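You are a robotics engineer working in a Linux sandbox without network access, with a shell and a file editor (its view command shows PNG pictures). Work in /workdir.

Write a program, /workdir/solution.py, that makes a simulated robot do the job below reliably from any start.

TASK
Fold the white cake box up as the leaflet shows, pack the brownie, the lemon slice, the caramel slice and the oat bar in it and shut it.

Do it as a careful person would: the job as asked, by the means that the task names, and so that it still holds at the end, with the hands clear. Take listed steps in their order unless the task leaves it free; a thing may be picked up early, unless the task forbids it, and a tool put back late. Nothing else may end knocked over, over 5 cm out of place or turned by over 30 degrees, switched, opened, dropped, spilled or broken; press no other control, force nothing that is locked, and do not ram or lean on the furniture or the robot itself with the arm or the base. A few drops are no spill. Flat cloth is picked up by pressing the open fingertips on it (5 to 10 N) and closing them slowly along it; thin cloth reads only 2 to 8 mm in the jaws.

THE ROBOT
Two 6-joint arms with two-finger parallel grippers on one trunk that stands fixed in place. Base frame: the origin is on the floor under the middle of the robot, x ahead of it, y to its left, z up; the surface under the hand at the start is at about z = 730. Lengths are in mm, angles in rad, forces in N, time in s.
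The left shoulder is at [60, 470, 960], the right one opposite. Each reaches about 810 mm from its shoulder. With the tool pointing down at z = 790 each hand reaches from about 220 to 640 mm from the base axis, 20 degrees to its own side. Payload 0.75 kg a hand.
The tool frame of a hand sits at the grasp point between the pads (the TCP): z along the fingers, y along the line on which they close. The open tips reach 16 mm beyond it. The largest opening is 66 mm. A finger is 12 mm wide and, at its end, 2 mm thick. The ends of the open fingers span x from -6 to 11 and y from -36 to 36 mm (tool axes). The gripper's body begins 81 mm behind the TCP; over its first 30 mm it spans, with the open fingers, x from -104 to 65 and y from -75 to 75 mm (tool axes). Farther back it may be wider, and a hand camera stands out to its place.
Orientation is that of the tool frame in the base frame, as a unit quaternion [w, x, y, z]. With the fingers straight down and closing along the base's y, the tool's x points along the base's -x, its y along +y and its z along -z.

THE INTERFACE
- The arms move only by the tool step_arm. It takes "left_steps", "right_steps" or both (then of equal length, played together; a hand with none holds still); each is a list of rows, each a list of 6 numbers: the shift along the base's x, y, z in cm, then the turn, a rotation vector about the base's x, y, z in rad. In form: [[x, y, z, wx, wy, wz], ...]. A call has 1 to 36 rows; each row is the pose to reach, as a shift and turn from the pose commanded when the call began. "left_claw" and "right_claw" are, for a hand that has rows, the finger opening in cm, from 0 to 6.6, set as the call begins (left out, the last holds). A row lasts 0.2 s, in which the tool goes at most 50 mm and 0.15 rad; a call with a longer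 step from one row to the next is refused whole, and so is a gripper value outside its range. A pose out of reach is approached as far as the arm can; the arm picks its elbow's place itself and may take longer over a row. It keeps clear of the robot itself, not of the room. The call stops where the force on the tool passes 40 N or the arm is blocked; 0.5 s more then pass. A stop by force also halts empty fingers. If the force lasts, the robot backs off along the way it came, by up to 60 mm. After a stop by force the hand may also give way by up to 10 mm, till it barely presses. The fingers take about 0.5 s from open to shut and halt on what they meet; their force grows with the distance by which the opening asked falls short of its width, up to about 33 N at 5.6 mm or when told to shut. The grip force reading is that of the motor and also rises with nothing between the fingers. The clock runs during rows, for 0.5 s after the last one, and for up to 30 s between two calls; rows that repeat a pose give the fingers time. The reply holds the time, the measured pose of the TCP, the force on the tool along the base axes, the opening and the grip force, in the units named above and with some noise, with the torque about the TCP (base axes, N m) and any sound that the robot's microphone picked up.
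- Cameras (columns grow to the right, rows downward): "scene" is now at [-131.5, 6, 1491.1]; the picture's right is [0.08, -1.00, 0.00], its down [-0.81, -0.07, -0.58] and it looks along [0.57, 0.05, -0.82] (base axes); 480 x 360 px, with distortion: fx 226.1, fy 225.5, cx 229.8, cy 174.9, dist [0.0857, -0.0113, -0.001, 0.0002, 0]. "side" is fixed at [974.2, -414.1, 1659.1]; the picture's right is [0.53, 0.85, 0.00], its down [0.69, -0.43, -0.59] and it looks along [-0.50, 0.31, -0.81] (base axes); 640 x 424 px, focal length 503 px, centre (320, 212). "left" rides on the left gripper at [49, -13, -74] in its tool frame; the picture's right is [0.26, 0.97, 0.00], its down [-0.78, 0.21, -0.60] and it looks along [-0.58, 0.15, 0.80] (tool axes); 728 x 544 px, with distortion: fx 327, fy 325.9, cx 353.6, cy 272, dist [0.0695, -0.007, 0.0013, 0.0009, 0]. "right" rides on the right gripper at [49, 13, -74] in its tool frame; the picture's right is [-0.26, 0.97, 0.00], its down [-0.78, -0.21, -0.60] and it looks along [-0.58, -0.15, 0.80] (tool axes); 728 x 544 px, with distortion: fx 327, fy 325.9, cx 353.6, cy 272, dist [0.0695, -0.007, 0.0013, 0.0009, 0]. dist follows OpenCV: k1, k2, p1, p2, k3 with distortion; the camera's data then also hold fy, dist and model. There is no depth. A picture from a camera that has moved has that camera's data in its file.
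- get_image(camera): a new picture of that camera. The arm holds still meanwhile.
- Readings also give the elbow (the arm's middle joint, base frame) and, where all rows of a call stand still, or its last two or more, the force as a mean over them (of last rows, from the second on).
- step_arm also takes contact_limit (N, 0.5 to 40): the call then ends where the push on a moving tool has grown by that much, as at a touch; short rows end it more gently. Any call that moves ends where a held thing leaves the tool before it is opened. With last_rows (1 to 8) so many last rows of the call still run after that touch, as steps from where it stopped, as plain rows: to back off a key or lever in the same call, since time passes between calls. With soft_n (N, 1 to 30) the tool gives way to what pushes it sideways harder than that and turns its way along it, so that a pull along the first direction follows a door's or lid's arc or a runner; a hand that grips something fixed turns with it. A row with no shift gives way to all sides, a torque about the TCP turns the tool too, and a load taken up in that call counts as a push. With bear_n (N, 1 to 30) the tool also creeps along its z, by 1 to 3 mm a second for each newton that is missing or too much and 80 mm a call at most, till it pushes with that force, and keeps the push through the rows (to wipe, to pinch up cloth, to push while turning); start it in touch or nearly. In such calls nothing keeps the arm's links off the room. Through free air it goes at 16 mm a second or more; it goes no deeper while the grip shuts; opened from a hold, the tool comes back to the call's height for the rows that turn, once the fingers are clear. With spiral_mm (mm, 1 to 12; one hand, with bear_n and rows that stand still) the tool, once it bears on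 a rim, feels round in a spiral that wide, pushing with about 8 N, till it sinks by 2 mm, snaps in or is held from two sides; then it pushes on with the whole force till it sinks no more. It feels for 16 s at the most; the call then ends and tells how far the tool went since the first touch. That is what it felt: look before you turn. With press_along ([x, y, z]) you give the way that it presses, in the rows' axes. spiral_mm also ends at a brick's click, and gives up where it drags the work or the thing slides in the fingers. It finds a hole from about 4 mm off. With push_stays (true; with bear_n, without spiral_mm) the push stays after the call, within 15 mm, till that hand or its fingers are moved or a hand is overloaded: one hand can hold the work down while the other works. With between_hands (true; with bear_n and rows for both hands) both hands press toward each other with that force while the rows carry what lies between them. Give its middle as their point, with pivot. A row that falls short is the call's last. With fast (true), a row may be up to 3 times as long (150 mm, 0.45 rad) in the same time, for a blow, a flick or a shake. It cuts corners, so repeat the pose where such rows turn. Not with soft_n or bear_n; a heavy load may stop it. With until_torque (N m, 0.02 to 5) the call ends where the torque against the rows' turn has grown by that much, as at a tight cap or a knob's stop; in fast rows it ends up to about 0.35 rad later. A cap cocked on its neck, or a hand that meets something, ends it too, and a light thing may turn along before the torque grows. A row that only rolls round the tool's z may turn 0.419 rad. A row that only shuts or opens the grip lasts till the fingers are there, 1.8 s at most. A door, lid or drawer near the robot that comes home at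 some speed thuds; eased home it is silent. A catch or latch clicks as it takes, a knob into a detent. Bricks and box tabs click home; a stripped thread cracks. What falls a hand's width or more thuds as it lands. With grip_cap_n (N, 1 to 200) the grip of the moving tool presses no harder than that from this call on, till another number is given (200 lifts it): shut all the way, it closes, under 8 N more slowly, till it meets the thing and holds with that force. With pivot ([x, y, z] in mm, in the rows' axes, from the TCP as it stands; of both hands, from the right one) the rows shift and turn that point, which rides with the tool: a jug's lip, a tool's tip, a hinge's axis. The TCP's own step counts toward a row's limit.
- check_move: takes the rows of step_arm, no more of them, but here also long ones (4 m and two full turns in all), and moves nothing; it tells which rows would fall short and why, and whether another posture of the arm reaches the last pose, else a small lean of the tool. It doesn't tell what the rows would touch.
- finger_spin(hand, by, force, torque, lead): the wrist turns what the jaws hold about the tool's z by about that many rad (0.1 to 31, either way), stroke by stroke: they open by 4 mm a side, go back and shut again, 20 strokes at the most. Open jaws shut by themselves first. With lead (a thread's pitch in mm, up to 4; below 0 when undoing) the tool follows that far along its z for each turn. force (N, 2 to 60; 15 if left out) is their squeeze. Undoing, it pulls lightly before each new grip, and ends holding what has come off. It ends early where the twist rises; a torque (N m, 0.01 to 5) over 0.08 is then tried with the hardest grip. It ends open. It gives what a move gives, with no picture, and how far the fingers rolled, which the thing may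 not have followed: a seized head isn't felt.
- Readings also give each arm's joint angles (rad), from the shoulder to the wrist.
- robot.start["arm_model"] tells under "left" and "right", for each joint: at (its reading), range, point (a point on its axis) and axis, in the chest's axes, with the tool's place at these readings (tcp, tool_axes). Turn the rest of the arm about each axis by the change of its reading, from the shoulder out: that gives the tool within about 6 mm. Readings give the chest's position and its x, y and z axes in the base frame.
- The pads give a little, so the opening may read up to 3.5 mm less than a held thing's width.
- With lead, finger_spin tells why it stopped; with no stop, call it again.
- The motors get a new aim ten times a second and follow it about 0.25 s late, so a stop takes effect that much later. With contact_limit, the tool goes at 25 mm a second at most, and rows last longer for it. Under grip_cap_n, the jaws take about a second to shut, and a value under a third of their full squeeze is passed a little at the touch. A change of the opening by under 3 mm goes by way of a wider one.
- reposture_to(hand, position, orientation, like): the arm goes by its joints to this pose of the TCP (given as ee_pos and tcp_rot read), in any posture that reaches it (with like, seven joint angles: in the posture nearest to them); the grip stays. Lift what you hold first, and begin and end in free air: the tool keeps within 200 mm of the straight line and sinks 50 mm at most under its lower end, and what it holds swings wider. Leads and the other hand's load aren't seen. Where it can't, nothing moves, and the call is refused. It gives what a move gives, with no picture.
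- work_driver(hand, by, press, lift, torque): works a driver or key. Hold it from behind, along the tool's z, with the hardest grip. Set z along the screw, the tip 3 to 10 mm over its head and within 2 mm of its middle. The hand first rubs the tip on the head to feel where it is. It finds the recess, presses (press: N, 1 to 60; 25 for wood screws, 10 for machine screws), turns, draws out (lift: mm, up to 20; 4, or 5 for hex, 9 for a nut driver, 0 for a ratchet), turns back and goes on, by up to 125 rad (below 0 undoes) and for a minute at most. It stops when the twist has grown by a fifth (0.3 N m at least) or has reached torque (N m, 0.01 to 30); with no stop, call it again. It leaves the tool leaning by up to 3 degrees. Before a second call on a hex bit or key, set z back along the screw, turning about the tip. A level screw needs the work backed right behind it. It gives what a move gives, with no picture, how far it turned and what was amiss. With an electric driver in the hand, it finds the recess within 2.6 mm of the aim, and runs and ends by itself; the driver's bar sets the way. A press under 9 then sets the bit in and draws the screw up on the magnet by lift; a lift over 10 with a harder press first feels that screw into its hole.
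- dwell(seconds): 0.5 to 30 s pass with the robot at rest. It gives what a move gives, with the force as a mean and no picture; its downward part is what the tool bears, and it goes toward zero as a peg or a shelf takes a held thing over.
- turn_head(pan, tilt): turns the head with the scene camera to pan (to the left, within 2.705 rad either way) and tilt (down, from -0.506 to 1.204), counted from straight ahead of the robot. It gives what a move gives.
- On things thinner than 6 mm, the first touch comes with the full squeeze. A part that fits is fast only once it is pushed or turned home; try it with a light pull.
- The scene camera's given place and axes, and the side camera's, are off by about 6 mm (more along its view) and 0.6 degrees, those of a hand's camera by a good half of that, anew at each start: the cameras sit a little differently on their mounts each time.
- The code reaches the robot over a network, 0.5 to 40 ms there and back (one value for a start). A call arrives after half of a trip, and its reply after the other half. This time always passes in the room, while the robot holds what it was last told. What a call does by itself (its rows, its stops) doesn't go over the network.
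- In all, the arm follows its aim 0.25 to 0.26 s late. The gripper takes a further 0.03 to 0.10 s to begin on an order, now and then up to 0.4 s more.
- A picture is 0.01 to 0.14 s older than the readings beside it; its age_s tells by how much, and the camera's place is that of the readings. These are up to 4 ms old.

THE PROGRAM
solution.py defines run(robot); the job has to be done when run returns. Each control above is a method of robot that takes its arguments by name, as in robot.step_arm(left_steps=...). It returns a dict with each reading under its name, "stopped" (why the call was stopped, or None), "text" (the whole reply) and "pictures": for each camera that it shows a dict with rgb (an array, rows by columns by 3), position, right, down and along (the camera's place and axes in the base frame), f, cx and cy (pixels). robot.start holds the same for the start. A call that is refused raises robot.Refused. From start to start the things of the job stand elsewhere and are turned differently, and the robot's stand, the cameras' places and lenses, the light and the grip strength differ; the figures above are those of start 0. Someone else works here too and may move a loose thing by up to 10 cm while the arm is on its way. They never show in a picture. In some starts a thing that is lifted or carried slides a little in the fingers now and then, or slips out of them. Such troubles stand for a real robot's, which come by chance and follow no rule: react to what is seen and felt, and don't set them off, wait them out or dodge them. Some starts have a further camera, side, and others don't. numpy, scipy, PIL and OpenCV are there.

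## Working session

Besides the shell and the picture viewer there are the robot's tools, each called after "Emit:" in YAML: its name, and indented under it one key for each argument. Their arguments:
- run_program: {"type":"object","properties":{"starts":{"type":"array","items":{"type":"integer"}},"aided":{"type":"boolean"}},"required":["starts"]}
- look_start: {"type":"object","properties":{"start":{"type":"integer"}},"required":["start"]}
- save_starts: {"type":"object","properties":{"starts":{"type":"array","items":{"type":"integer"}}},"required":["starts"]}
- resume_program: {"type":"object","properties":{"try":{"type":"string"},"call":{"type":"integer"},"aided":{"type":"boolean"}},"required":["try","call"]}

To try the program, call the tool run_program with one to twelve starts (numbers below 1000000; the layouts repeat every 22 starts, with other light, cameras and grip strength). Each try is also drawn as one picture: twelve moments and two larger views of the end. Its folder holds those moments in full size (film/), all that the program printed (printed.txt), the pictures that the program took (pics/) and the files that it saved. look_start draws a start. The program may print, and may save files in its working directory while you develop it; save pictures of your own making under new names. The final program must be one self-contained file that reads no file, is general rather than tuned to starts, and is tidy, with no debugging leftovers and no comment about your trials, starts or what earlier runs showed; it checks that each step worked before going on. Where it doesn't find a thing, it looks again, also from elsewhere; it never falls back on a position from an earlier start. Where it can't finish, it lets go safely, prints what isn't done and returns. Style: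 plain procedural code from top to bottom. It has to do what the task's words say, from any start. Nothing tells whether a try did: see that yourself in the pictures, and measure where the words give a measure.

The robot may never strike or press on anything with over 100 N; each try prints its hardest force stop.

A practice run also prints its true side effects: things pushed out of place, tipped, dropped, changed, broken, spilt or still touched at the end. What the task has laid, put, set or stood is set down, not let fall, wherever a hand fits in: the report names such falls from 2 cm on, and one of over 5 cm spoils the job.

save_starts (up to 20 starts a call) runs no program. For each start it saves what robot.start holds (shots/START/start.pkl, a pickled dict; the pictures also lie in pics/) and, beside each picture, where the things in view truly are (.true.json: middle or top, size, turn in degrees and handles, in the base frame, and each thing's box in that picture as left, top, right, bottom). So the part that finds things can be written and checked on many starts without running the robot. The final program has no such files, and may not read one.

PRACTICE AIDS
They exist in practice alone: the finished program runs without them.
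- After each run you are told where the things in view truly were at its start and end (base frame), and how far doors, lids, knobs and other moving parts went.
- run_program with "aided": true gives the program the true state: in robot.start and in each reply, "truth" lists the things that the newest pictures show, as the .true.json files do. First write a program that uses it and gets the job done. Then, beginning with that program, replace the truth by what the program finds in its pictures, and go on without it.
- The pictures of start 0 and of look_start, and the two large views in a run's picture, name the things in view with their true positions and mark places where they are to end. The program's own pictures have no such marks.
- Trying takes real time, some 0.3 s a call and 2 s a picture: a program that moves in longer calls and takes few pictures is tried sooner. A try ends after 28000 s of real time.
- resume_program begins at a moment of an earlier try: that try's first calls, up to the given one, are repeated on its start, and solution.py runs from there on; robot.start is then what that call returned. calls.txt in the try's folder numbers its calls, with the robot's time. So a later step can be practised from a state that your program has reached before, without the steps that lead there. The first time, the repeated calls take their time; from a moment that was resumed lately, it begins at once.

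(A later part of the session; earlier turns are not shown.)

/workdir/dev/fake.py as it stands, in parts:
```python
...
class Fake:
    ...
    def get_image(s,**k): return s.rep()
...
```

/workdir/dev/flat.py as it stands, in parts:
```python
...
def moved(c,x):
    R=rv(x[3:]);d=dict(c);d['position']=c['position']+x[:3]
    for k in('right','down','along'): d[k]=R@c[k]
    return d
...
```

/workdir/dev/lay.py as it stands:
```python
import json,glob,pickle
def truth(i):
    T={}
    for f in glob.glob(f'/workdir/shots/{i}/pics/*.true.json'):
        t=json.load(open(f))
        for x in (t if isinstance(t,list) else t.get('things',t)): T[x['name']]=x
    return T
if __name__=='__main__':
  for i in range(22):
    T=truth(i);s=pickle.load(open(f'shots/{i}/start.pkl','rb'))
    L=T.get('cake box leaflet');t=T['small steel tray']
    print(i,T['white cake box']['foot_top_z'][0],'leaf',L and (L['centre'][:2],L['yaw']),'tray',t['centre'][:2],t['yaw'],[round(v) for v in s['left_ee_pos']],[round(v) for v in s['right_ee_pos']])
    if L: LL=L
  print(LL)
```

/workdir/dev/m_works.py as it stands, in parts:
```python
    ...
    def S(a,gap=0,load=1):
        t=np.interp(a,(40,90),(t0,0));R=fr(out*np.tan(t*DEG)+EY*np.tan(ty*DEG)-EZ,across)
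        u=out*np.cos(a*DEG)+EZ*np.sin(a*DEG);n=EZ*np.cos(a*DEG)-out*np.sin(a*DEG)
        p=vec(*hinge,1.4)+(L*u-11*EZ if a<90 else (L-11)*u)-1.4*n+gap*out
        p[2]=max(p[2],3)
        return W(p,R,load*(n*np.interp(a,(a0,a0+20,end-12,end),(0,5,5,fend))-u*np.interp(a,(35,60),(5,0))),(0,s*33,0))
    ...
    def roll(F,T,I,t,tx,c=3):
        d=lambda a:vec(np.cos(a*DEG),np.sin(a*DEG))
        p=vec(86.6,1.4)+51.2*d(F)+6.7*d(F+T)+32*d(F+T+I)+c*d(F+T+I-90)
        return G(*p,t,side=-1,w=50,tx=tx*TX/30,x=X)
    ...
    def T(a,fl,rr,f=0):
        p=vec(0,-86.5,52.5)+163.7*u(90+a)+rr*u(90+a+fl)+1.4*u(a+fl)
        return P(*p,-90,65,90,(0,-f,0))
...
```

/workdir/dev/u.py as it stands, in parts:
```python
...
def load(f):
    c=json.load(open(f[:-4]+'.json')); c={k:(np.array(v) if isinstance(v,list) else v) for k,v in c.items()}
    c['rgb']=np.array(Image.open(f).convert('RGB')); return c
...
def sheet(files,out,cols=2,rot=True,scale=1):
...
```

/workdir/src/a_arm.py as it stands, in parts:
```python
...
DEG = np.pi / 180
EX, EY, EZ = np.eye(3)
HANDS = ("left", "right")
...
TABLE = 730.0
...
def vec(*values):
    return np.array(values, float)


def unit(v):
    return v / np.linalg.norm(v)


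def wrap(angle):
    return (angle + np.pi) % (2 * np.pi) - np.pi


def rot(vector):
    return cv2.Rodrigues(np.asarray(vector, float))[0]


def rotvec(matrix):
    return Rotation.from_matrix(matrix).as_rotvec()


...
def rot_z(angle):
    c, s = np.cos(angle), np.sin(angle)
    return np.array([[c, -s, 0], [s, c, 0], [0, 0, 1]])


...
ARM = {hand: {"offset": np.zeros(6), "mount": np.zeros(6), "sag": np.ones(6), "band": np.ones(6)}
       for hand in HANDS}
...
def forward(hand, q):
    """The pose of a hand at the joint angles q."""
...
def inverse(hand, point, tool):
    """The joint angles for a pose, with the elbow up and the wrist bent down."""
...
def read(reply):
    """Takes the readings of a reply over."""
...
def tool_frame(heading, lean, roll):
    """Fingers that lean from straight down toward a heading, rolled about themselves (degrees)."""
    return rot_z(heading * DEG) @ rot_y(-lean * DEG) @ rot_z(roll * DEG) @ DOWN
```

View /workdir/pics/a.png

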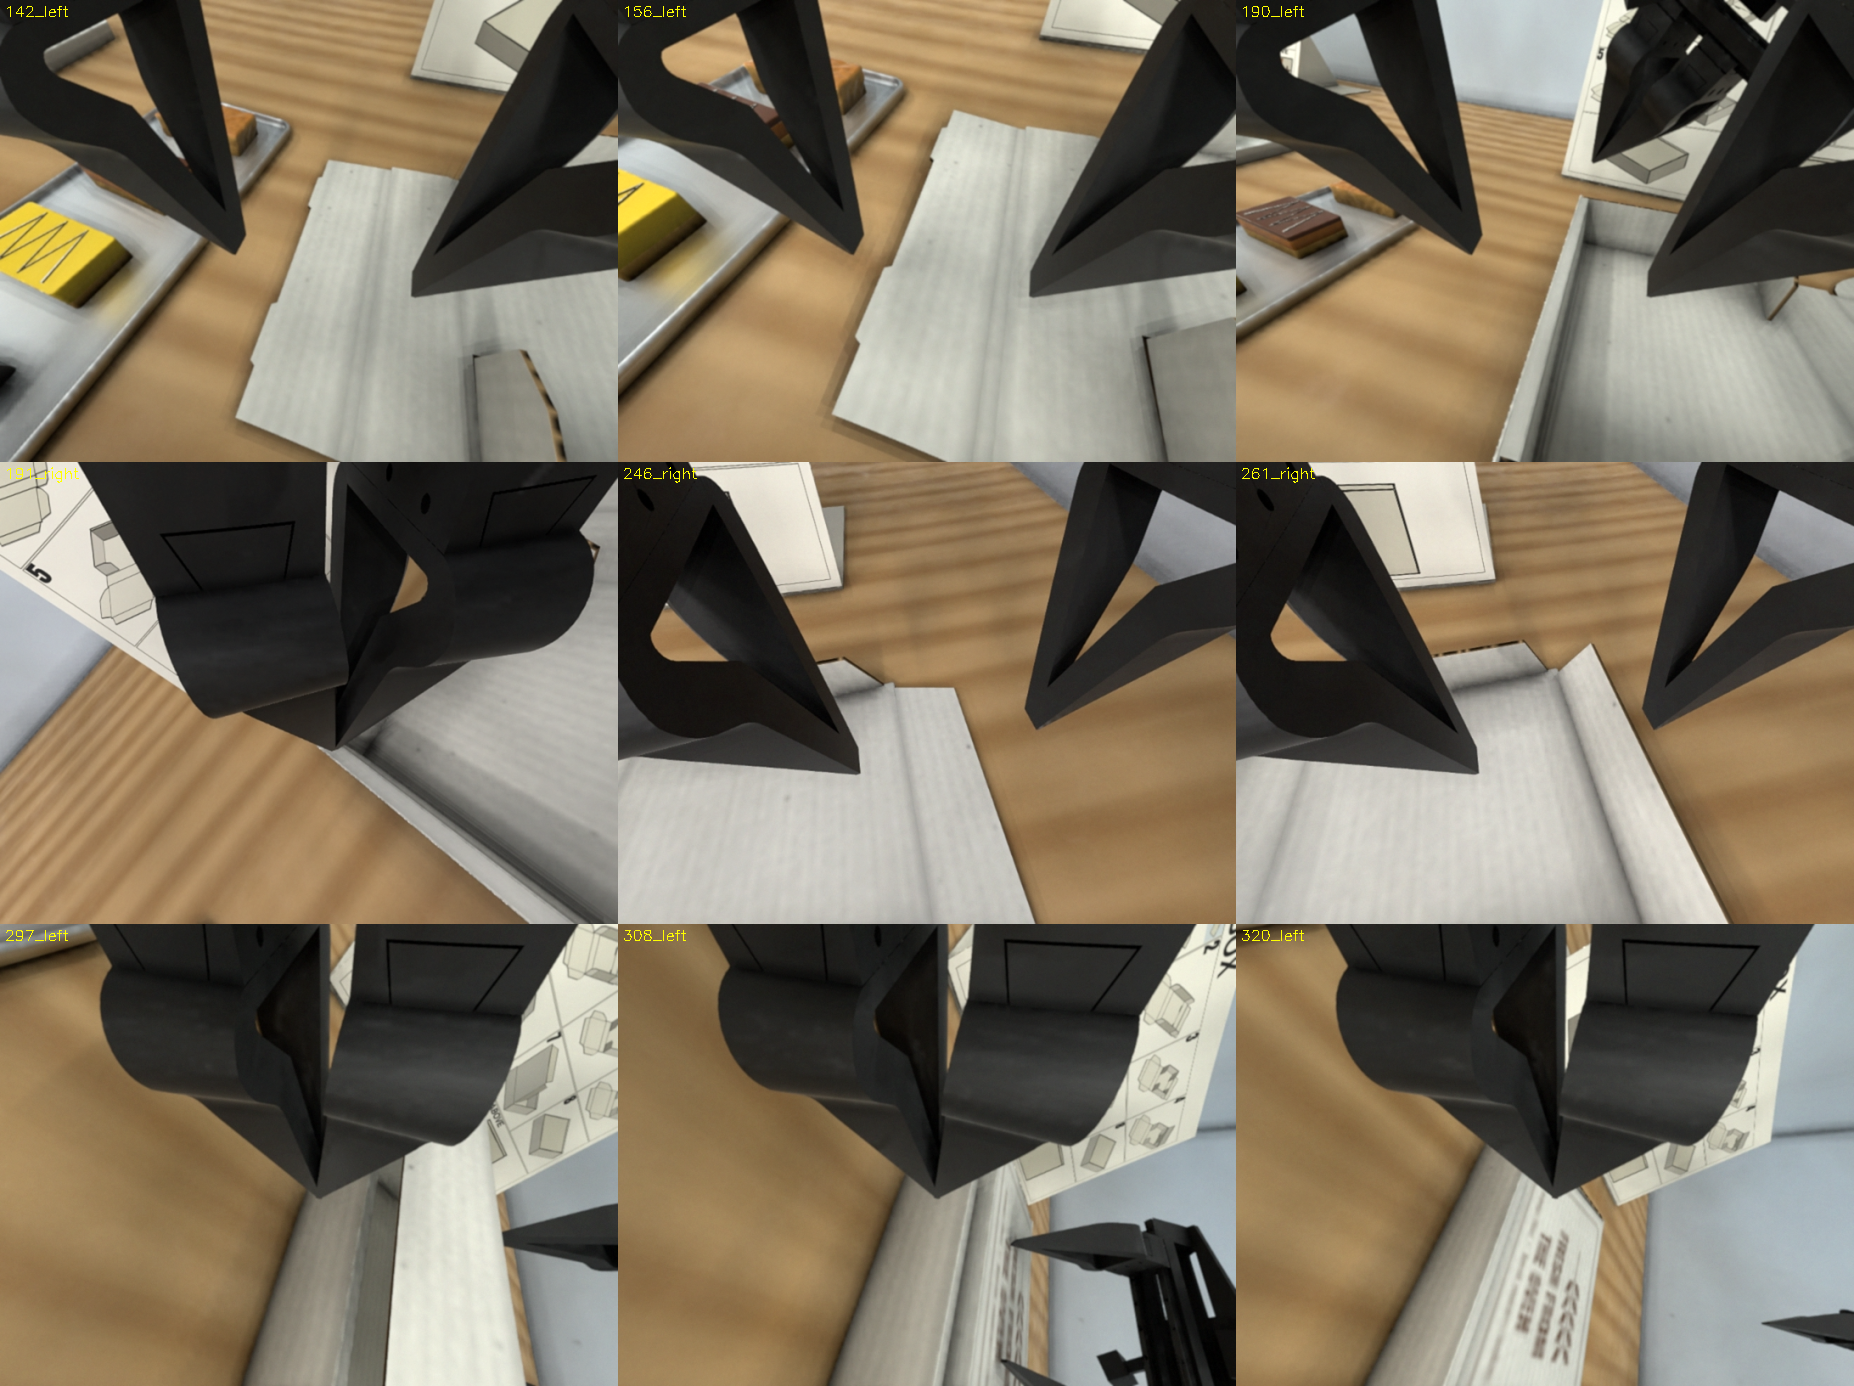

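```bash
cd /workdir && cat > src/b_see.py <<'EOF'
# ---------------------------------------------------------------- the cameras

# How far the scene camera is shifted and turned from where it is said to be.
SCENE_ERROR = np.zeros(6)


def view_of(camera, picture):
    """A picture with its camera's true pose, how much card each pixel shows and what the hands hide."""
    position = np.array(picture["position"], float)
    axes = np.array([picture["right"], picture["down"], picture["along"]], float).T
    rgb = gaussian_filter(np.asarray(picture["rgb"], np.float32), (0.7, 0.7, 0))
    view = {"camera": camera, "rgb": rgb, "position": position, "axes": axes,
            "focal": vec(picture["f"], picture.get("fy", picture["f"])),
            "centre": vec(picture["cx"], picture["cy"]), "dist": picture.get("dist", np.zeros(5))}
    if camera in HANDS:
        point, tool = forward(camera, ARM[camera]["q"])
        view["q"], view["seat"] = ARM[camera]["q"], (tool.T @ (position - point), tool.T @ axes)
        view["position"], view["axes"] = camera_pose(view, ARM[camera]["offset"], ARM[camera]["mount"])
    else:
        view = nudged(view, SCENE_ERROR)
    light = rgb.max(axis=2) / np.percentile(rgb.max(axis=2), 97)
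    blueness = rgb[..., 2] / (rgb[..., 0] + 1)
    wood = np.median(np.append(blueness[(blueness < 0.62) & (light > 0.4)], 0.45))
    card = rgb[..., 2] - wood * rgb[..., 0]
    view["card"] = card / ((1 - wood) * np.percentile(rgb[..., 1], 97))
    view["grey"] = np.clip((blueness / wood - 1.2) / 0.5, 0, 1)
    size = 9 if camera in HANDS else 3
    dark = cv2.morphologyEx((light < 0.3).astype(np.uint8), cv2.MORPH_OPEN, np.ones((size, size)))
    view["hidden"] = cv2.dilate(dark, np.ones((size, size)))
    return view


def take(robot, camera):
    reply = robot.get_image(camera=camera)
    read(reply)
    return view_of(camera, reply["pictures"][camera])


def camera_pose(view, offset, mount):
    point, tool = forward(view["camera"], view["q"] + offset)
    return point + tool @ (view["seat"][0] + mount[:3]), tool @ rot(mount[3:]) @ view["seat"][1]


def nudged(view, change):
    return dict(view, position=view["position"] + change[:3], axes=rot(change[3:]) @ view["axes"])


def project(view, points):
    """The pixels at which points show; those behind the camera fall far outside the picture."""
    local = (points - view["position"]) @ view["axes"]
    flat = np.clip(local[..., :2] / np.maximum(local[..., 2:], 1e-3), -1.7, 1.7)
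    x, y = flat[..., 0], flat[..., 1]
    k1, k2, p1, p2, k3 = view["dist"]
    r = x * x + y * y
    gain = 1 + r * (k1 + r * (k2 + r * k3))
    return view["centre"] + view["focal"] * np.stack([x * gain + 2 * p1 * x * y + p2 * (r + 2 * x * x),
                                                      y * gain + p1 * (r + 2 * y * y) + 2 * p2 * x * y], -1)


def sample(image, pixels, outside=0.0):
    return map_coordinates(image, [pixels[..., 1], pixels[..., 0]], order=1, cval=outside)


def settle(residuals, state, rounds=1):
    """Least squares by Gauss-Newton steps; gives the new state and its covariance."""
    for _ in range(rounds):
        now = residuals(state)
        slope = np.array([residuals(state + step) - now for step in np.eye(len(state)) * 1e-3]).T * 1e3
        covariance = np.linalg.inv(slope.T @ slope)
        state = state - covariance @ slope.T @ now
    return state, covariance


# ---------------------------------------------------------------- the box's shape

# The box's frame has its origin under the middle of the base, x across the side walls and
# y toward the front wall. Each panel: its name, the panel that it hinges on, a point on that
# crease, the way that it leads off from the crease, and its outline in the flat blank.
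BOARD = 2.8
SIDES = {"near": -1.0, "far": 1.0}


def both_halves(*half):
    return list(half) + [(-x, y) for x, y in half[::-1]]


PANELS = [
    ("base", None, (0, 0), (0, 1), both_halves((101.6, -86.5), (101.6, 86.6))),
    ("front", "base", (0, 86.6), (0, 1), both_halves((103.5, 86.6), (103.5, 137.8))),
    ("top", "front", (0, 137.8), (0, 1), both_halves((99.7, 137.8), (99.3, 144.5))),
    ("inner", "top", (0, 144.5), (0, 1),
     both_halves((99.3, 144.5), (96.3, 193.3), (73.7, 193.3), (72, 196), (40, 196), (38.3, 193.3))),
    ("back", "base", (0, -86.5), (0, -1), both_halves((101.8, -137.6), (101.8, -86.5))),
    ("lid", "back", (0, -137.6), (0, -1), both_halves((98.3, -301.3), (98.3, -137.6))),
    ("flap", "lid", (0, -301.3), (0, -1), both_halves((81, -344.5), (92.3, -301.3)))]
for side, way in SIDES.items():
    PANELS += [(side + name, parent, (way * x, y), (way * out_x, out_y), [(way * u, v) for u, v in outline][::int(way)])
               for name, parent, (x, y), (out_x, out_y), outline in (
        (" wall", "base", (101.6, 0), (1, 0), [(101.6, -83.2), (152.8, -83.2), (152.8, 83.2), (101.6, 83.2)]),
        (" front ear", side + " wall", (0, 83.2), (0, 1),
         [(105.3, 83.2), (150.8, 83.2), (150.8, 123), (141, 142.7), (105.3, 142.7)]),
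        (" back ear", side + " wall", (0, -83.2), (0, -1),
         [(105.3, -142), (141, -142), (150.8, -121.7), (150.8, -83.2), (105.3, -83.2)]),
        (" wing", "lid", (97.1, 0), (1, 0), [(98.3, -294), (140.3, -278.3), (140.3, -191.5), (132, -176),
                                             (123.5, -162), (115, -152), (107, -147), (98.3, -144.3)]))]
SLOTS = [[(x, 77), (x, 81.7), (x + 36.5, 81.7), (x + 36.5, 77)] for x in (-74.5, 38)]
INDEX = {panel[0]: index for index, panel in enumerate(PANELS)}

# The box as last seen: the angle of each panel to the one it hinges on, then its x and y.
# The base's angle is the box's turn on the table.
BOX = np.zeros(len(PANELS) + 2)


def blank_cell(points):
    """The row and column of the blank's plan in which flat points lie."""
    cells = np.clip(np.nan_to_num(points[..., :2]) * 4 + 1440.5, 0, 2399).astype(int)
    return cells[..., 1], cells[..., 0]


def draw_blank():
    """A plan that tells the panel at each place of the blank, and points along all the panels' edges."""
    plan = np.full((2400, 2400), -1, np.int16)
    outlines = [(index, index, np.array(panel[4], float)) for index, panel in enumerate(PANELS)]
    edges = []
    for index, fill, outline in outlines + [(0, -1, np.array(slot, float)) for slot in SLOTS]:
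        cv2.fillPoly(plan, [np.int32(np.transpose(blank_cell(outline)[::-1]))], fill)
        for a, b in zip(outline, np.roll(outline, -1, axis=0)):
            count, along = int(np.linalg.norm(b - a) / 5), unit(b - a)
            edges += [(index, *(a + (b - a) * (i + 0.5) / count), BOARD / 2, along[1], -along[0], 0)
                      for i in range(count)]
    edges = np.array(edges)
    owner, points, normals = edges[:, 0].astype(int), edges[:, 1:4], edges[:, 4:]
    return plan, owner, points, normals, plan[blank_cell(points + 0.8 * normals)] < 0


PLAN, EDGE_OWNER, EDGE_POINT, EDGE_NORMAL, EDGE_IS_CUT = draw_blank()


def panel_frames(box):
    """The turn and the shift that take each panel from the flat blank to the room."""
    turns, shifts = [rot_z(box[0])], [vec(box[-2], box[-1], TABLE)]
    for angle, (_, parent, crease, out, _) in zip(box[1:], PANELS[1:]):
        turn, crease = turns[INDEX[parent]], vec(*crease, BOARD / 2)
        turns.append(turn @ rot(vec(out[1], -out[0], 0) * angle))
        shifts.append(shifts[INDEX[parent]] + (turn - turns[-1]) @ crease)
    return np.array(turns), np.array(shifts)


def first_hit(frames, origin, targets):
    """At what share of the way from origin to each target a ray first meets the card."""
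    turns, shifts = frames
    start = np.einsum("pji,pj->pi", turns, origin - shifts)[:, None]
    rays = (targets - origin) @ turns + 1e-9
    share = (BOARD / 2 - start[..., 2]) / rays[..., 2]
    met = PLAN[blank_cell(start + rays * share[..., None])] == np.arange(len(PANELS))[:, None]
    return np.where(met & (share > 0), share, np.inf).min(axis=0)


def placed(frames, owner, points):
    return np.einsum("nij,nj->ni", frames[0][owner], points) + frames[1][owner]


def family(names):
    """The panels of these names and all that hang on them."""
    members = [INDEX[name] for name in names]
    for name, parent, *_ in PANELS[1:]:
        if INDEX[parent] in members:
            members.append(INDEX[name])
    return members


# ---------------------------------------------------------------- seeing the box

def match_edges(view, box, reach, panels):
    """Seeks the edges at which the card's white should end, within reach pixels of their places.

    Gives their panels and flat points, the pixels found, the way across each edge, how far off
    and how plain it is there, and its weight.
    """
    frames, eye = panel_frames(box), view["position"]
    chosen = np.isin(EDGE_OWNER, panels)
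    owner, flat, out = EDGE_OWNER[chosen], EDGE_POINT[chosen], EDGE_NORMAL[chosen]
    sight = np.einsum("pji,pj->pi", frames[0], eye - frames[1])[owner] - flat
    sight /= np.linalg.norm(sight, axis=1, keepdims=True)
    flat = flat + np.sign(sight[:, 2:]) * EZ * BOARD / 2
    points = placed(frames, owner, flat)
    pixels = project(view, points)
    along = project(view, placed(frames, owner, flat + np.cross(out, EZ))) - pixels + 1e-9
    length = np.linalg.norm(along, axis=1)
    across = along[:, ::-1] * vec(1, -1) / length[:, None]
    width = np.sum(across * (project(view, placed(frames, owner, flat + out)) - pixels), axis=1)
    across *= np.sign(width)[:, None]
    beyond = placed(frames, owner, flat + out * np.where(EDGE_IS_CUT[chosen], 1, 4 / (abs(sight[:, 2]) + 0.05))[:, None])
    rimmed = EDGE_IS_CUT[chosen] & (np.sum(sight * out, axis=1) > 0.15)
    shown = ((sample(view["hidden"], pixels, 1) == 0) & (abs(width) > 0.08) & (first_hit(frames, eye, points) > 1)
             & (rimmed | np.isinf(first_hit(frames, eye, beyond))))
    pixels, across = pixels[shown], across[shown]
    steps = np.arange(-reach - 1.5, reach + 1.6, 0.5)
    line = pixels[:, None] + across[:, None] * steps[:, None]
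    card = sample(view["card"], line)
    drop = (card[:, :-4] - card[:, 4:]) * (sample(view["hidden"], line[:, 4:], 1) == 0)
    peaks = (drop[:, 1:-1] >= drop[:, :-2]) & (drop[:, 1:-1] >= drop[:, 2:])
    best = 1 + np.argmax(peaks * np.tanh(drop[:, 1:-1] / 0.2) * (1 - 0.5 * (steps[3:-3] / reach) ** 2), axis=1)
    before, at, after = (drop[np.arange(len(best)), best + i] for i in (-1, 0, 1))
    off = steps[best + 2] + 0.25 * np.clip((before - after) / np.minimum(before - 2 * at + after, -1e-6), -2, 2)
    return {"owner": owner[shown], "flat": flat[shown], "pixel": pixels + across * off[:, None], "across": across,
            "off": off, "plain": np.clip((at - 0.04) / 0.1, 0, 1), "weight": np.minimum(length[shown], 1.0)}


def support(views, box, panels, reach=2.0):
    """How many of the panels' edges that should show do show, and how many should."""
    matches = [match_edges(view, box, reach, panels) for view in views]
    return (sum(m["weight"] @ (m["plain"] * np.maximum(0, 1 - 0.5 * (m["off"] / reach) ** 2)) for m in matches),
            sum(m["weight"].sum() for m in matches) + 1e-6)


def fit_edges(views, box, box_spread, camera_spread, reaches, panels):
    """Fits the box and the cameras' poses to the edges, each within about its spread.

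    Gives the box, how uncertain its values still are, and the changes of the cameras.
    """
    spread = np.r_[box_spread, np.tile(camera_spread, len(views))]
    free = np.flatnonzero(spread)

    def unpack(state):
        change = np.zeros(len(spread))
        change[free] = state * spread[free]
        return box + change[:len(box)], change[len(box):].reshape(-1, 6)

    def residuals(state):
        guess, changes = unpack(state)
        frames = panel_frames(guess)
        return np.concatenate([state] + [
            np.sum((project(nudged(view, change), placed(frames, m["owner"], m["flat"])) - m["pixel"]) * m["across"], axis=1)
            for view, change, m in zip(views, changes, matches)])

    state = np.zeros(len(free))
    for reach in reaches:
        guess, changes = unpack(state)
        matches = [match_edges(nudged(view, change), guess, reach, panels) for view, change in zip(views, changes)]
        trust = np.concatenate([m["plain"] * m["weight"] for m in matches])
        for scale in (reach / 2, reach / 4):
            misses = residuals(state)[len(free):]
            weights = np.r_[np.ones(len(free)), np.sqrt(trust / (scale**2 + misses**2))]
            state, covariance = settle(lambda values: weights * residuals(values), state)
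    doubt = unpack(np.sqrt(np.diag(covariance)))[0] - box
    return unpack(state)[0], doubt, unpack(state)[1]


ALL_PANELS = list(range(len(PANELS)))
CAMERA_PLAY = vec(0.4, 0.4, 0.4, 0.002, 0.002, 0.002)


def box_spread(shift, fold):
    return np.r_[shift / 200, np.full(len(PANELS) - 1, fold * DEG), shift, shift]


def track(views, box, moved):
    """The box as the views show it; moved gives the least and greatest angle of the panels that were worked on."""
    still = np.setdiff1d(ALL_PANELS, family(moved))
    fits = []
    for reaches in ((5, 3), (24, 16, 10, 6, 3)):
        guess = fit_edges(views, box, box_spread(reaches[0] / 3, 2), CAMERA_PLAY * 0, reaches, still)[0]
        for name in list(moved) * min(len(moved), 2):
            low, high = moved[name]
            trials = np.tile(guess, (2 + int((high - low) / 2), 1))
            trials[:, INDEX[name]] = np.linspace(low, high, len(trials)) * DEG
            scores = [np.dot(support(views, trial, family([name]), 4.0), (1, -0.35)) for trial in trials]
            guess = trials[np.argmax(scores - 2 * abs(trials[:, INDEX[name]] - box[INDEX[name]]))]
        guess, doubt, changes = fit_edges(views, guess, box_spread(3, 3), CAMERA_PLAY, (7, 4, 3), ALL_PANELS)
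        seen = [nudged(view, change) for view, change in zip(views, changes)]
        shown, due = support(seen, guess, ALL_PANELS)
        fits.append((shown - 0.35 * due, guess, doubt, seen))
        if shown > 0.8 * due:
            break
    return max(fits, key=lambda fit: fit[0])[1:]


CELL = 4.0
GRID = np.stack(np.meshgrid(np.arange(0, 1000, CELL), np.arange(-800, 800, CELL), [TABLE], indexing="ij"), -1)[:, :, 0]


def find_box(view, box, turns):
    """Seeks the box's outline all over the table, at each of these turns."""
    pixels = project(view, GRID)
    table = np.float32((2 * sample(view["grey"], pixels) - 1) * (sample(view["hidden"], pixels, 1) == 0))
    span = np.arange(-95, 96) * CELL
    patch = np.stack(np.meshgrid(span + box[-2], span + box[-1], [TABLE], indexing="ij"), -1).reshape(-1, 3)
    found = []
    for turn in turns:
        guess = np.r_[turn, box[1:]]
        shape = np.float32(np.isfinite(first_hit(panel_frames(guess), view["position"], patch))).reshape(len(span), -1)
        rim = np.ones((9, 9))
        pattern = 2.2 * shape - cv2.erode(shape, rim) - cv2.dilate(shape, rim)
        pattern /= np.where(pattern > 0, pattern[pattern > 0].sum(), -pattern[pattern < 0].sum())
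        scores = cv2.filter2D(table, -1, pattern / 2, borderType=cv2.BORDER_CONSTANT)
        guess[-2:] = GRID.reshape(-1, 3)[scores.argmax(), :2]
        found.append((scores.max(), guess))
    score, guess = max(found, key=lambda entry: entry[0])
    return fit_edges([view], guess, box_spread(10, 0), CAMERA_PLAY * 0, (4, 3, 2), ALL_PANELS)[0], score


EOF
cat > dev/lib.py <<'EOF'
import glob,pickle,json,time,sys
for f in sorted(glob.glob('/workdir/src/*.py')): exec(compile(open(f).read(),f,'exec'))
from u import load,sheet
from lay import truth
from PIL import Image
np.set_printoptions(precision=1,suppress=True,linewidth=200)
def overlay(view,box,S=1):
    v=np.clip(view['rgb']*235/np.percentile(view['rgb'],99.5),0,255).astype(np.uint8).copy()
    m=match_edges(view,box,2.,ALL_PANELS)
    for p,o,a,g in zip(m['pixel'],m['off'],m['across'],m['plain']):
        cv2.circle(v,tuple(int(round(z)) for z in p-a*o),S,(0,160,255) if g>.5 and abs(o)<1.5 else (255,0,0),-1)
    return v
EOF
cat > dev/t1.py <<'EOF'
from lib import *
ims=[]
for i in range(22):
    s=pickle.load(open(f'shots/{i}/start.pkl','rb'));read(s);T=truth(i).get('white cake box')
    v=view_of('scene',s['pictures']['scene']);t=time.time()
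    b=BOX.copy();b[-2]=400
    g,sc=find_box(v,b,np.arange(-180,180,6)*DEG)
    print(i,round(sc,2),T and (g[-2:]-T['centre'][:2],round(wrap(g[0]-(T['yaw']+180)*DEG)/DEG,1),T['foot_top_z']),np.round(np.divide(*support([v],g,ALL_PANELS)),2),round(time.time()-t,1))
    if i in(2,5,17): ims+=[overlay(v,g,0),np.dstack([v['grey']*255,v['hidden']*120,np.clip(v['card'],0,1)*255]).astype(np.uint8)]
sheet(ims,'pics/a.png',2,scale=.8)
EOF
python3 dev/t1.py
```

```text
0 0.79 (array([4.8, 9.4]), np.float64(-0.2), [730.0, 733.0]) 0.87 3.4
1 0.58 (array([-8.1,  4.3]), np.float64(-0.5), [730.0, 733.0]) 0.85 3.4
2 0.45 (array([ 1.1, -0.6]), np.float64(-0.4), [730.0, 733.0]) 0.91 3.5
3 0.58 (array([-4.6,  9.5]), np.float64(1.0), [730.0, 733.0]) 0.88 2.7
4 0.74 (array([21.2,  1. ]), np.float64(-0.6), [730.0, 733.0]) 0.86 3.5
5 0.51 (array([ 2. , 13.5]), np.float64(-0.0), [730.0, 733.0]) 0.88 3.6
6 0.57 (array([ 1.1, -0.2]), np.float64(-0.0), [730.0, 733.0]) 0.81 3.1
7 0.79 (array([-7.7,  0.6]), np.float64(0.1), [730.0, 733.0]) 0.89 3.1
8 0.63 (array([-1.4,  2.6]), np.float64(-0.3), [730.0, 733.0]) 0.91 3.8
9 0.74 (array([-0.9, -1.9]), np.float64(-0.3), [730.0, 733.0]) 0.92 3.9
10 0.78 (array([-13.4,  -6.7]), np.float64(0.3), [730.0, 733.0]) 0.9 3.5
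11 0.68 (array([-1.6,  4.5]), np.float64(-1.1), [730.0, 733.0]) 0.89 3.8
12 0.76 (array([16.2,  0.5]), np.float64(0.9), [730.0, 733.0]) 0.88 4.1
13 0.72 (array([-7.6, -9.6]), np.float64(-0.2), [730.0, 733.0]) 0.93 4.1
14 0.63 (array([ 1. , -0.5]), np.float64(-0.5), [730.0, 733.0]) 0.93 3.8
15 0.6 (array([5.7, 5. ]), np.float64(-0.7), [730.0, 733.0]) 0.89 4.0
16 0.59 (array([-1.4, -0.2]), np.float64(-0.3), [730.0, 733.0]) 0.85 4.1
17 0.74 (array([ 7.1, -0.3]), np.float64(0.9), [730.0, 733.0]) 0.88 3.9
18 0.82 (array([7.5, 2.3]), np.float64(0.2), [730.0, 733.0]) 0.94 4.8
19 0.77 (array([ 0.8, -0.1]), np.float64(0.1), [730.0, 733.0]) 0.91 3.7
20 0.8 (array([0.8, 6.9]), np.float64(0.8), [730.0, 733.0]) 0.93 9.6
21 0.55 (array([ -5.7, -14.1]), np.float64(-0.1), [730.0, 733.0]) 0.88 4.2
```

View /workdir/pics/a.png

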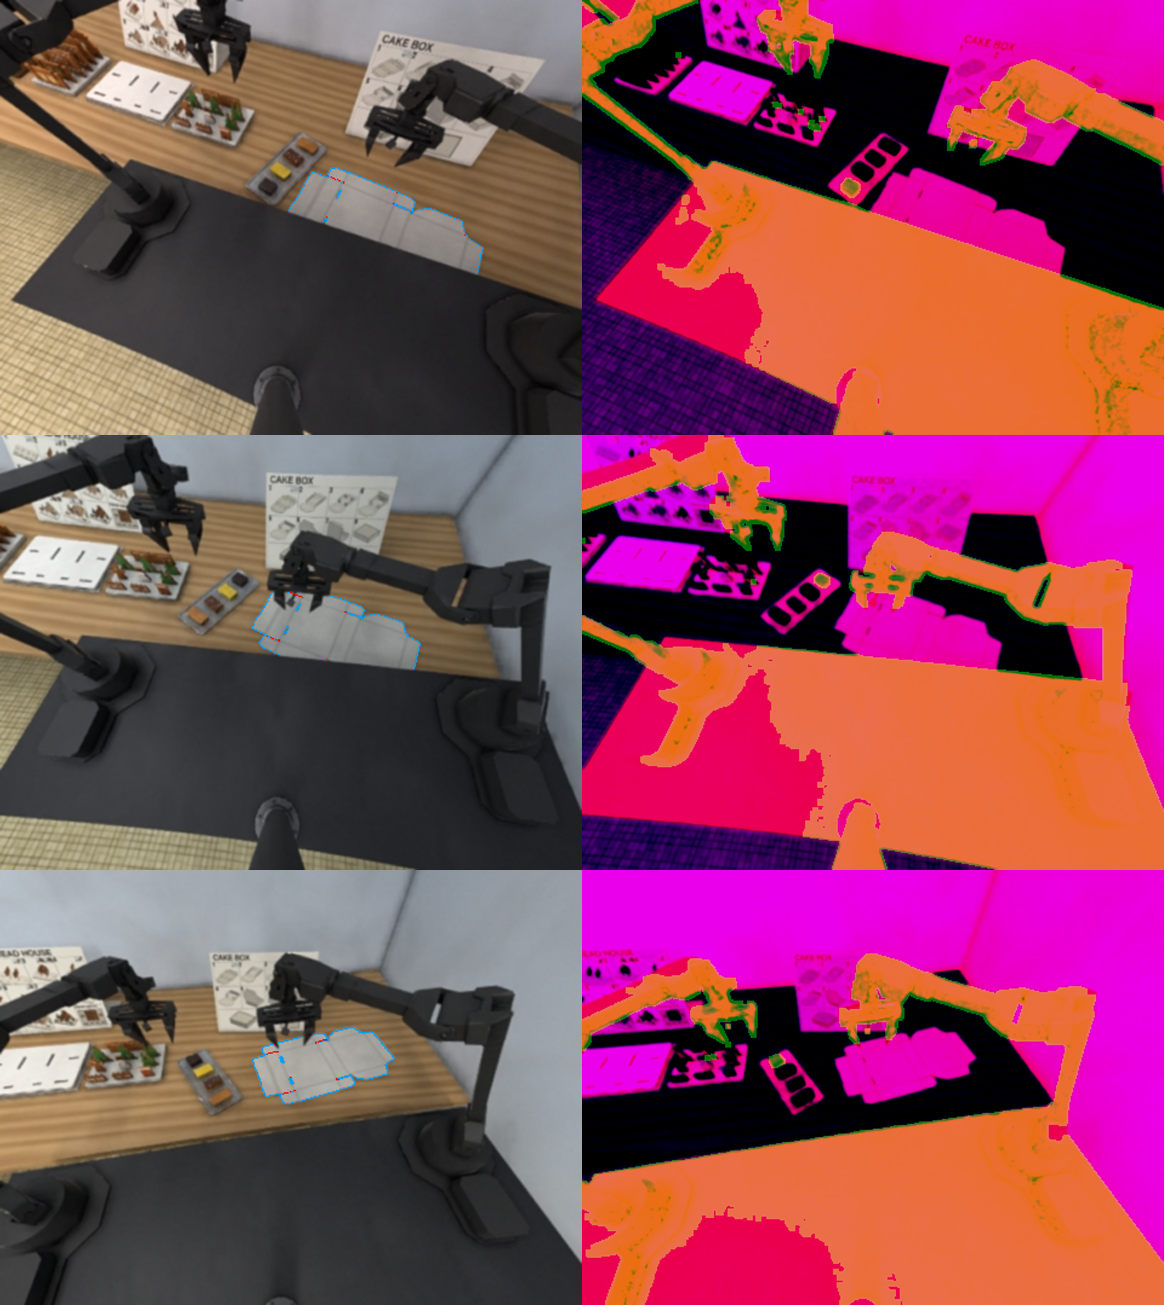

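```bash
cd /workdir && ls runs/057_start13/pics | head -5; cat runs/057_start13/pics/297_left.json; cat shots/13/pics/000_scene.true.json | python3 -c "
import json,sys
t=json.load(sys.stdin);t=t if isinstance(t,list) else t.get('things',t)
for x in t:
    if not x['name'].startswith('white cake box ') : print({k:v for k,v in x.items() if k not in('box','box_px')})
" | cut -c1-260 | head -20
cat > src/c_cal.py <<'EOF'
# ---------------------------------------------------------------- calibration

def sighting(view, box, wide):
    """The view with the camera's pose in the box's frame, as the flat blank shows it; None if it doesn't."""
    reaches = (36, 26, 16, 10, 6, 4, 3) if wide else (12, 7, 4, 3)
    spread = vec(1, 1, 1, 0.005, 0.005, 0.005) * reaches[0] / 4
    seen = nudged(view, fit_edges([view], box, box * 0, spread, reaches, ALL_PANELS)[2][0])
    shown, due = support([seen], box, ALL_PANELS)
    if shown < max(0.72 * due, 60):
        return None
    turn = rot_z(-box[0])
    return dict(view, in_box=(turn @ (seen["position"] - vec(*box[-2:], 0)), turn @ seen["axes"]))


def solve_errors(sightings, box):
    """Sets the errors of the joints and camera mounts that explain the sightings.

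    Gives the box's true pose and by how much each sighting still misses, in its usual errors.
    """
    spread = np.r_[np.tile(vec(0.02, 0.02, 0.02, 0.05, 0.05, 0.05, 4, 4, 4, 0.006, 0.006, 0.006), 2), 0.02, 15, 15]

    def misses(state):
        values = state * spread
        turn, origin = rot_z(box[0] + values[24]), vec(*(box[-2:] + values[25:]), 0)
        rows = []
        for seen in sightings:
            position, axes = camera_pose(seen, *values[:24].reshape(2, 2, 6)[HANDS.index(seen["camera"])])
            rows.append(np.r_[position - origin - turn @ seen["in_box"][0],
                              rotvec(axes @ (turn @ seen["in_box"][1]).T)] / (1.5 * CAMERA_PLAY))
        return np.array(rows)

    state, weights = np.zeros(len(spread)), 1
    for _ in range(4):
        state = settle(lambda values: np.r_[values, (weights * misses(values)).ravel()], state)[0]
        weights = 1 / np.sqrt(1 + np.mean(misses(state) ** 2, axis=1, keepdims=True) / 4)
    values = state * spread
    for hand, (offset, mount) in zip(HANDS, values[:24].reshape(2, 2, 6)):
        ARM[hand]["offset"], ARM[hand]["mount"] = offset, mount
    return np.r_[box[0] + values[24], box[1:-2], box[-2:] + values[25:]], np.sqrt(np.mean(misses(state) ** 2, axis=1))


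EOF
cat > dev/t2.py <<'EOF'
from lib import *
def tipsat(offs,b):
    out=[]
    for h,p,R in(('right',(-120,-70,3),tool_frame(0,0,90)),('right',(120,-70,3),tool_frame(0,30,90)),('right',(0,-320,3),tool_frame(0,0,0)),('left',(-50,80,30),tool_frame(0,20,0)),('left',(0,80,50),tool_frame(-90,60,90))):
        q=inverse(h,vec(400,-60,730)+p,R);out.append(forward(h,q+offs[h])[0]-vec(*b[-2:],0))
    return np.array(out)
for run,o,a in(('005_start11',(416,4),-10.2),('005_start13',(426,-54),9.5)):
    L=pickle.load(open(f'runs/{run}/cal.pkl','rb'));b=BOX.copy();b[0]=a*DEG+.01;b[-2:]=vec(*o)+[10,-8];S=[];t=time.time()
    for h in HANDS: ARM[h]['offset']=np.zeros(6);ARM[h]['mount']=np.zeros(6)
    for h,p,R,r,c in L:
        read(r);S.append(sighting(view_of(h,c),b,True))
    print(sum(s is None for s in S),'failed',time.time()-t);S=[s for s in S if s];t=time.time()
    g,m=solve_errors(S,b);print(g[0]/DEG,g[-2:],m,time.time()-t)
    for h in HANDS: print(h,np.round(ARM[h]['offset']/DEG,2).tolist(),ARM[h]['mount'][:3],np.round(ARM[h]['mount'][3:]/DEG,2).tolist())
    pickle.dump({h:(ARM[h]['offset'],ARM[h]['mount']) for h in HANDS},open(f'dev/{run}.pkl','wb'))
    ref=tipsat({h:ARM[h]['offset'] for h in HANDS},g);rng=np.random.default_rng(0)
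    for n in(6,10):
        E=[]
        for k in range(6):
            sub=[s for h in HANDS for s in rng.permutation([s for s in S if s['camera']==h])[:n]]
            g2,_=solve_errors(sub,b);E.append(tipsat({h:ARM[h]['offset'] for h in HANDS},g2)-ref)
        print(n,np.sqrt(np.mean(np.square(E),0)).round(2).tolist())
EOF
python3 dev/t2.py
```

```text
286_side.json
286_side.png
287_scene.json
287_scene.png
288_left.json
{"position": [366.3, 127.9, 866.2], "right": [-0.2718, 0.6225, -0.7339], "down": [0.7792, 0.5899, 0.2117], "along": [0.5647, -0.5144, -0.6454], "f": 327.0, "cx": 353.6, "cy": 272.0, "fy": 325.9, "dist": [0.0695, -0.007, 0.0013, 0.0009, 0], "model": "radial", "age_s": 0.086}{'name': 'white cake box', 'centre': [426.0, -54.0, 731.0], 'size': [203.0, 173.0, 3.0], 'yaw': -171.0, 'tilt': 0, 'foot_top_z': [730.0, 733.0]}
{'name': 'brownie', 'centre': [276.0, 260.0, 746.0], 'size': [52.0, 42.0, 24.0], 'yaw': -93.0, 'tilt': 0, 'foot_top_z': [734.0, 758.0]}
{'name': 'lemon slice', 'centre': [348.0, 259.0, 744.0], 'size': [64.0, 38.0, 21.0], 'yaw': -98.0, 'tilt': 0, 'foot_top_z': [734.0, 755.0]}
{'name': 'caramel slice', 'centre': [420.0, 253.0, 745.0], 'size': [64.0, 38.0, 22.0], 'yaw': -100.0, 'tilt': 0, 'foot_top_z': [734.0, 756.0]}
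{'name': 'oat bar', 'centre': [491.0, 239.0, 745.0], 'size': [75.0, 38.0, 22.0], 'yaw': -94.0, 'tilt': 0, 'foot_top_z': [734.0, 756.0]}
{'name': 'chimney biscuit', 'centre': [468.0, 478.0, 766.0], 'size': [42.0, 8.0, 60.0], 'yaw': -90.0, 'tilt': 0, 'foot_top_z': [736.0, 796.0]}
{'name': 'forked tree biscuit', 'centre': [516.0, 478.0, 776.0], 'size': [56.0, 8.0, 79.0], 'yaw': -90.0, 'tilt': 0, 'foot_top_z': [737.0, 816.0]}
{'name': 'forked tree biscuit', 'centre': [564.0, 478.0, 776.0], 'size': [56.0, 8.0, 79.0], 'yaw': -90.0, 'tilt': 0, 'foot_top_z': [737.0, 816.0]}
{'name': 'snowman biscuit', 'centre': [516.0, 563.0, 775.0], 'size': [40.0, 8.0, 78.0], 'yaw': -90.0, 'tilt': 0, 'foot_top_z': [736.0, 814.0]}
{'name': 'fence biscuit', 'centre': [468.0, 563.0, 760.0], 'size': [60.0, 8.0, 46.0], 'yaw': -90.0, 'tilt': 0, 'foot_top_z': [737.0, 783.0]}
0 failed 12.236003637313843
-10.243364580616763 [418.7   2.9] [0.8 1.2 1.  0.4 0.9 0.9 0.7 0.8 0.3 1.4 0.5 0.5 0.7 0.8 0.3 0.4 0.8 0.6 0.5 0.8 0.5 0.7 0.7 0.8 0.4 0.7 0.6 0.7 0.8 0.8 1.  2.2 0.4 0.6 0.8 0.2 0.8 0.2 0.4 0.5] 2.3794853687286377
left [-1.52, 0.19, -0.47, 2.76, -1.08, 0.34] [ 2.3 -1.5 -0.8] [-0.0, 0.23, 0.01]
right [0.72, 0.64, -0.78, -2.51, -0.06, 4.16] [-4.9  0.3  4.2] [0.17, 0.1, 0.05]
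6 [[0.2, 0.65, 0.85], [0.32, 0.61, 1.07], [0.5, 0.38, 0.75], [0.47, 0.21, 0.96], [0.48, 0.26, 0.98]]
10 [[0.23, 0.37, 0.21], [0.27, 0.37, 0.3], [0.64, 0.4, 0.18], [0.38, 0.24, 1.06], [0.36, 0.54, 1.45]]
0 failed 13.02452540397644
9.514458683235796 [424.7 -53.5] [0.2 0.7 0.8 1.4 0.8 1.1 0.6 0.4 0.5 0.5 0.3 0.2 0.6 0.2 0.3 0.3 0.6 1.4 0.3 0.5 0.3 0.2 0.3 0.2 0.5 0.4 0.7 0.3 0.5 0.5 0.3 0.5 0.5 0.5 0.2 0.3 0.2 0.2 0.7 0.3] 2.2277748584747314
left [0.04, -0.2, 0.14, -0.45, -0.03, 1.77] [ 6.4  0.1 -2.1] [-0.32, 0.19, 0.02]
right [-0.34, 0.01, -0.03, 0.79, 0.77, -2.87] [ 0.6  3.6 -3.9] [-0.26, -0.22, -0.07]
6 [[0.23, 0.33, 0.36], [0.23, 0.37, 0.47], [0.24, 0.35, 0.32], [0.21, 0.08, 0.59], [0.29, 0.28, 0.7]]
10 [[0.16, 0.32, 0.47], [0.18, 0.2, 0.56], [0.44, 0.26, 0.42], [0.12, 0.11, 0.39], [0.19, 0.16, 0.47]]
```

```bash
cd /workdir && cat > dev/t3.py <<'EOF'
from lib import *
ims=[]
for run in('005_start11','005_start13'):
    L=pickle.load(open(f'runs/{run}/cal.pkl','rb'));C=pickle.load(open(f'dev/{run}.pkl','rb'))
    for hand in HANDS:
        ARM[hand]['offset'],ARM[hand]['mount']=C[hand];V=[]
        for h,p,R,r,c in L:
            if h==hand: read(r);V.append(view_of(h,c))
        v=V[0];im=np.mean([x['rgb'] for x in V[:10]],0);im=(255*(im/im.max())**.6).astype(np.uint8)
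        x0,y0=(100,120) if hand=='left' else (150,120)
        im=cv2.resize(im[y0:y0+300,x0:x0+460],None,fx=2,fy=2,interpolation=cv2.INTER_CUBIC)
        p,R=forward(hand,v['q']+C[hand][0])
        for s in(1,-1):
            P=np.array([(-5-.344*50,33,-50),(-5,33,0),(5,33,0),(5,35,0),(5+.344*25,35+.456*25,-25)])*[1,s,1]
            for u in project(v,p+P@R.T): cv2.circle(im,tuple(np.int32((u-[x0,y0])*2+1)),2,(255,0,0),-1)
        ims.append(im)
Image.fromarray(np.vstack([np.hstack(ims[:2]),np.hstack(ims[2:])])).save('pics/a.png')
EOF
python3 dev/t3.py
```

```text
(no output)
```

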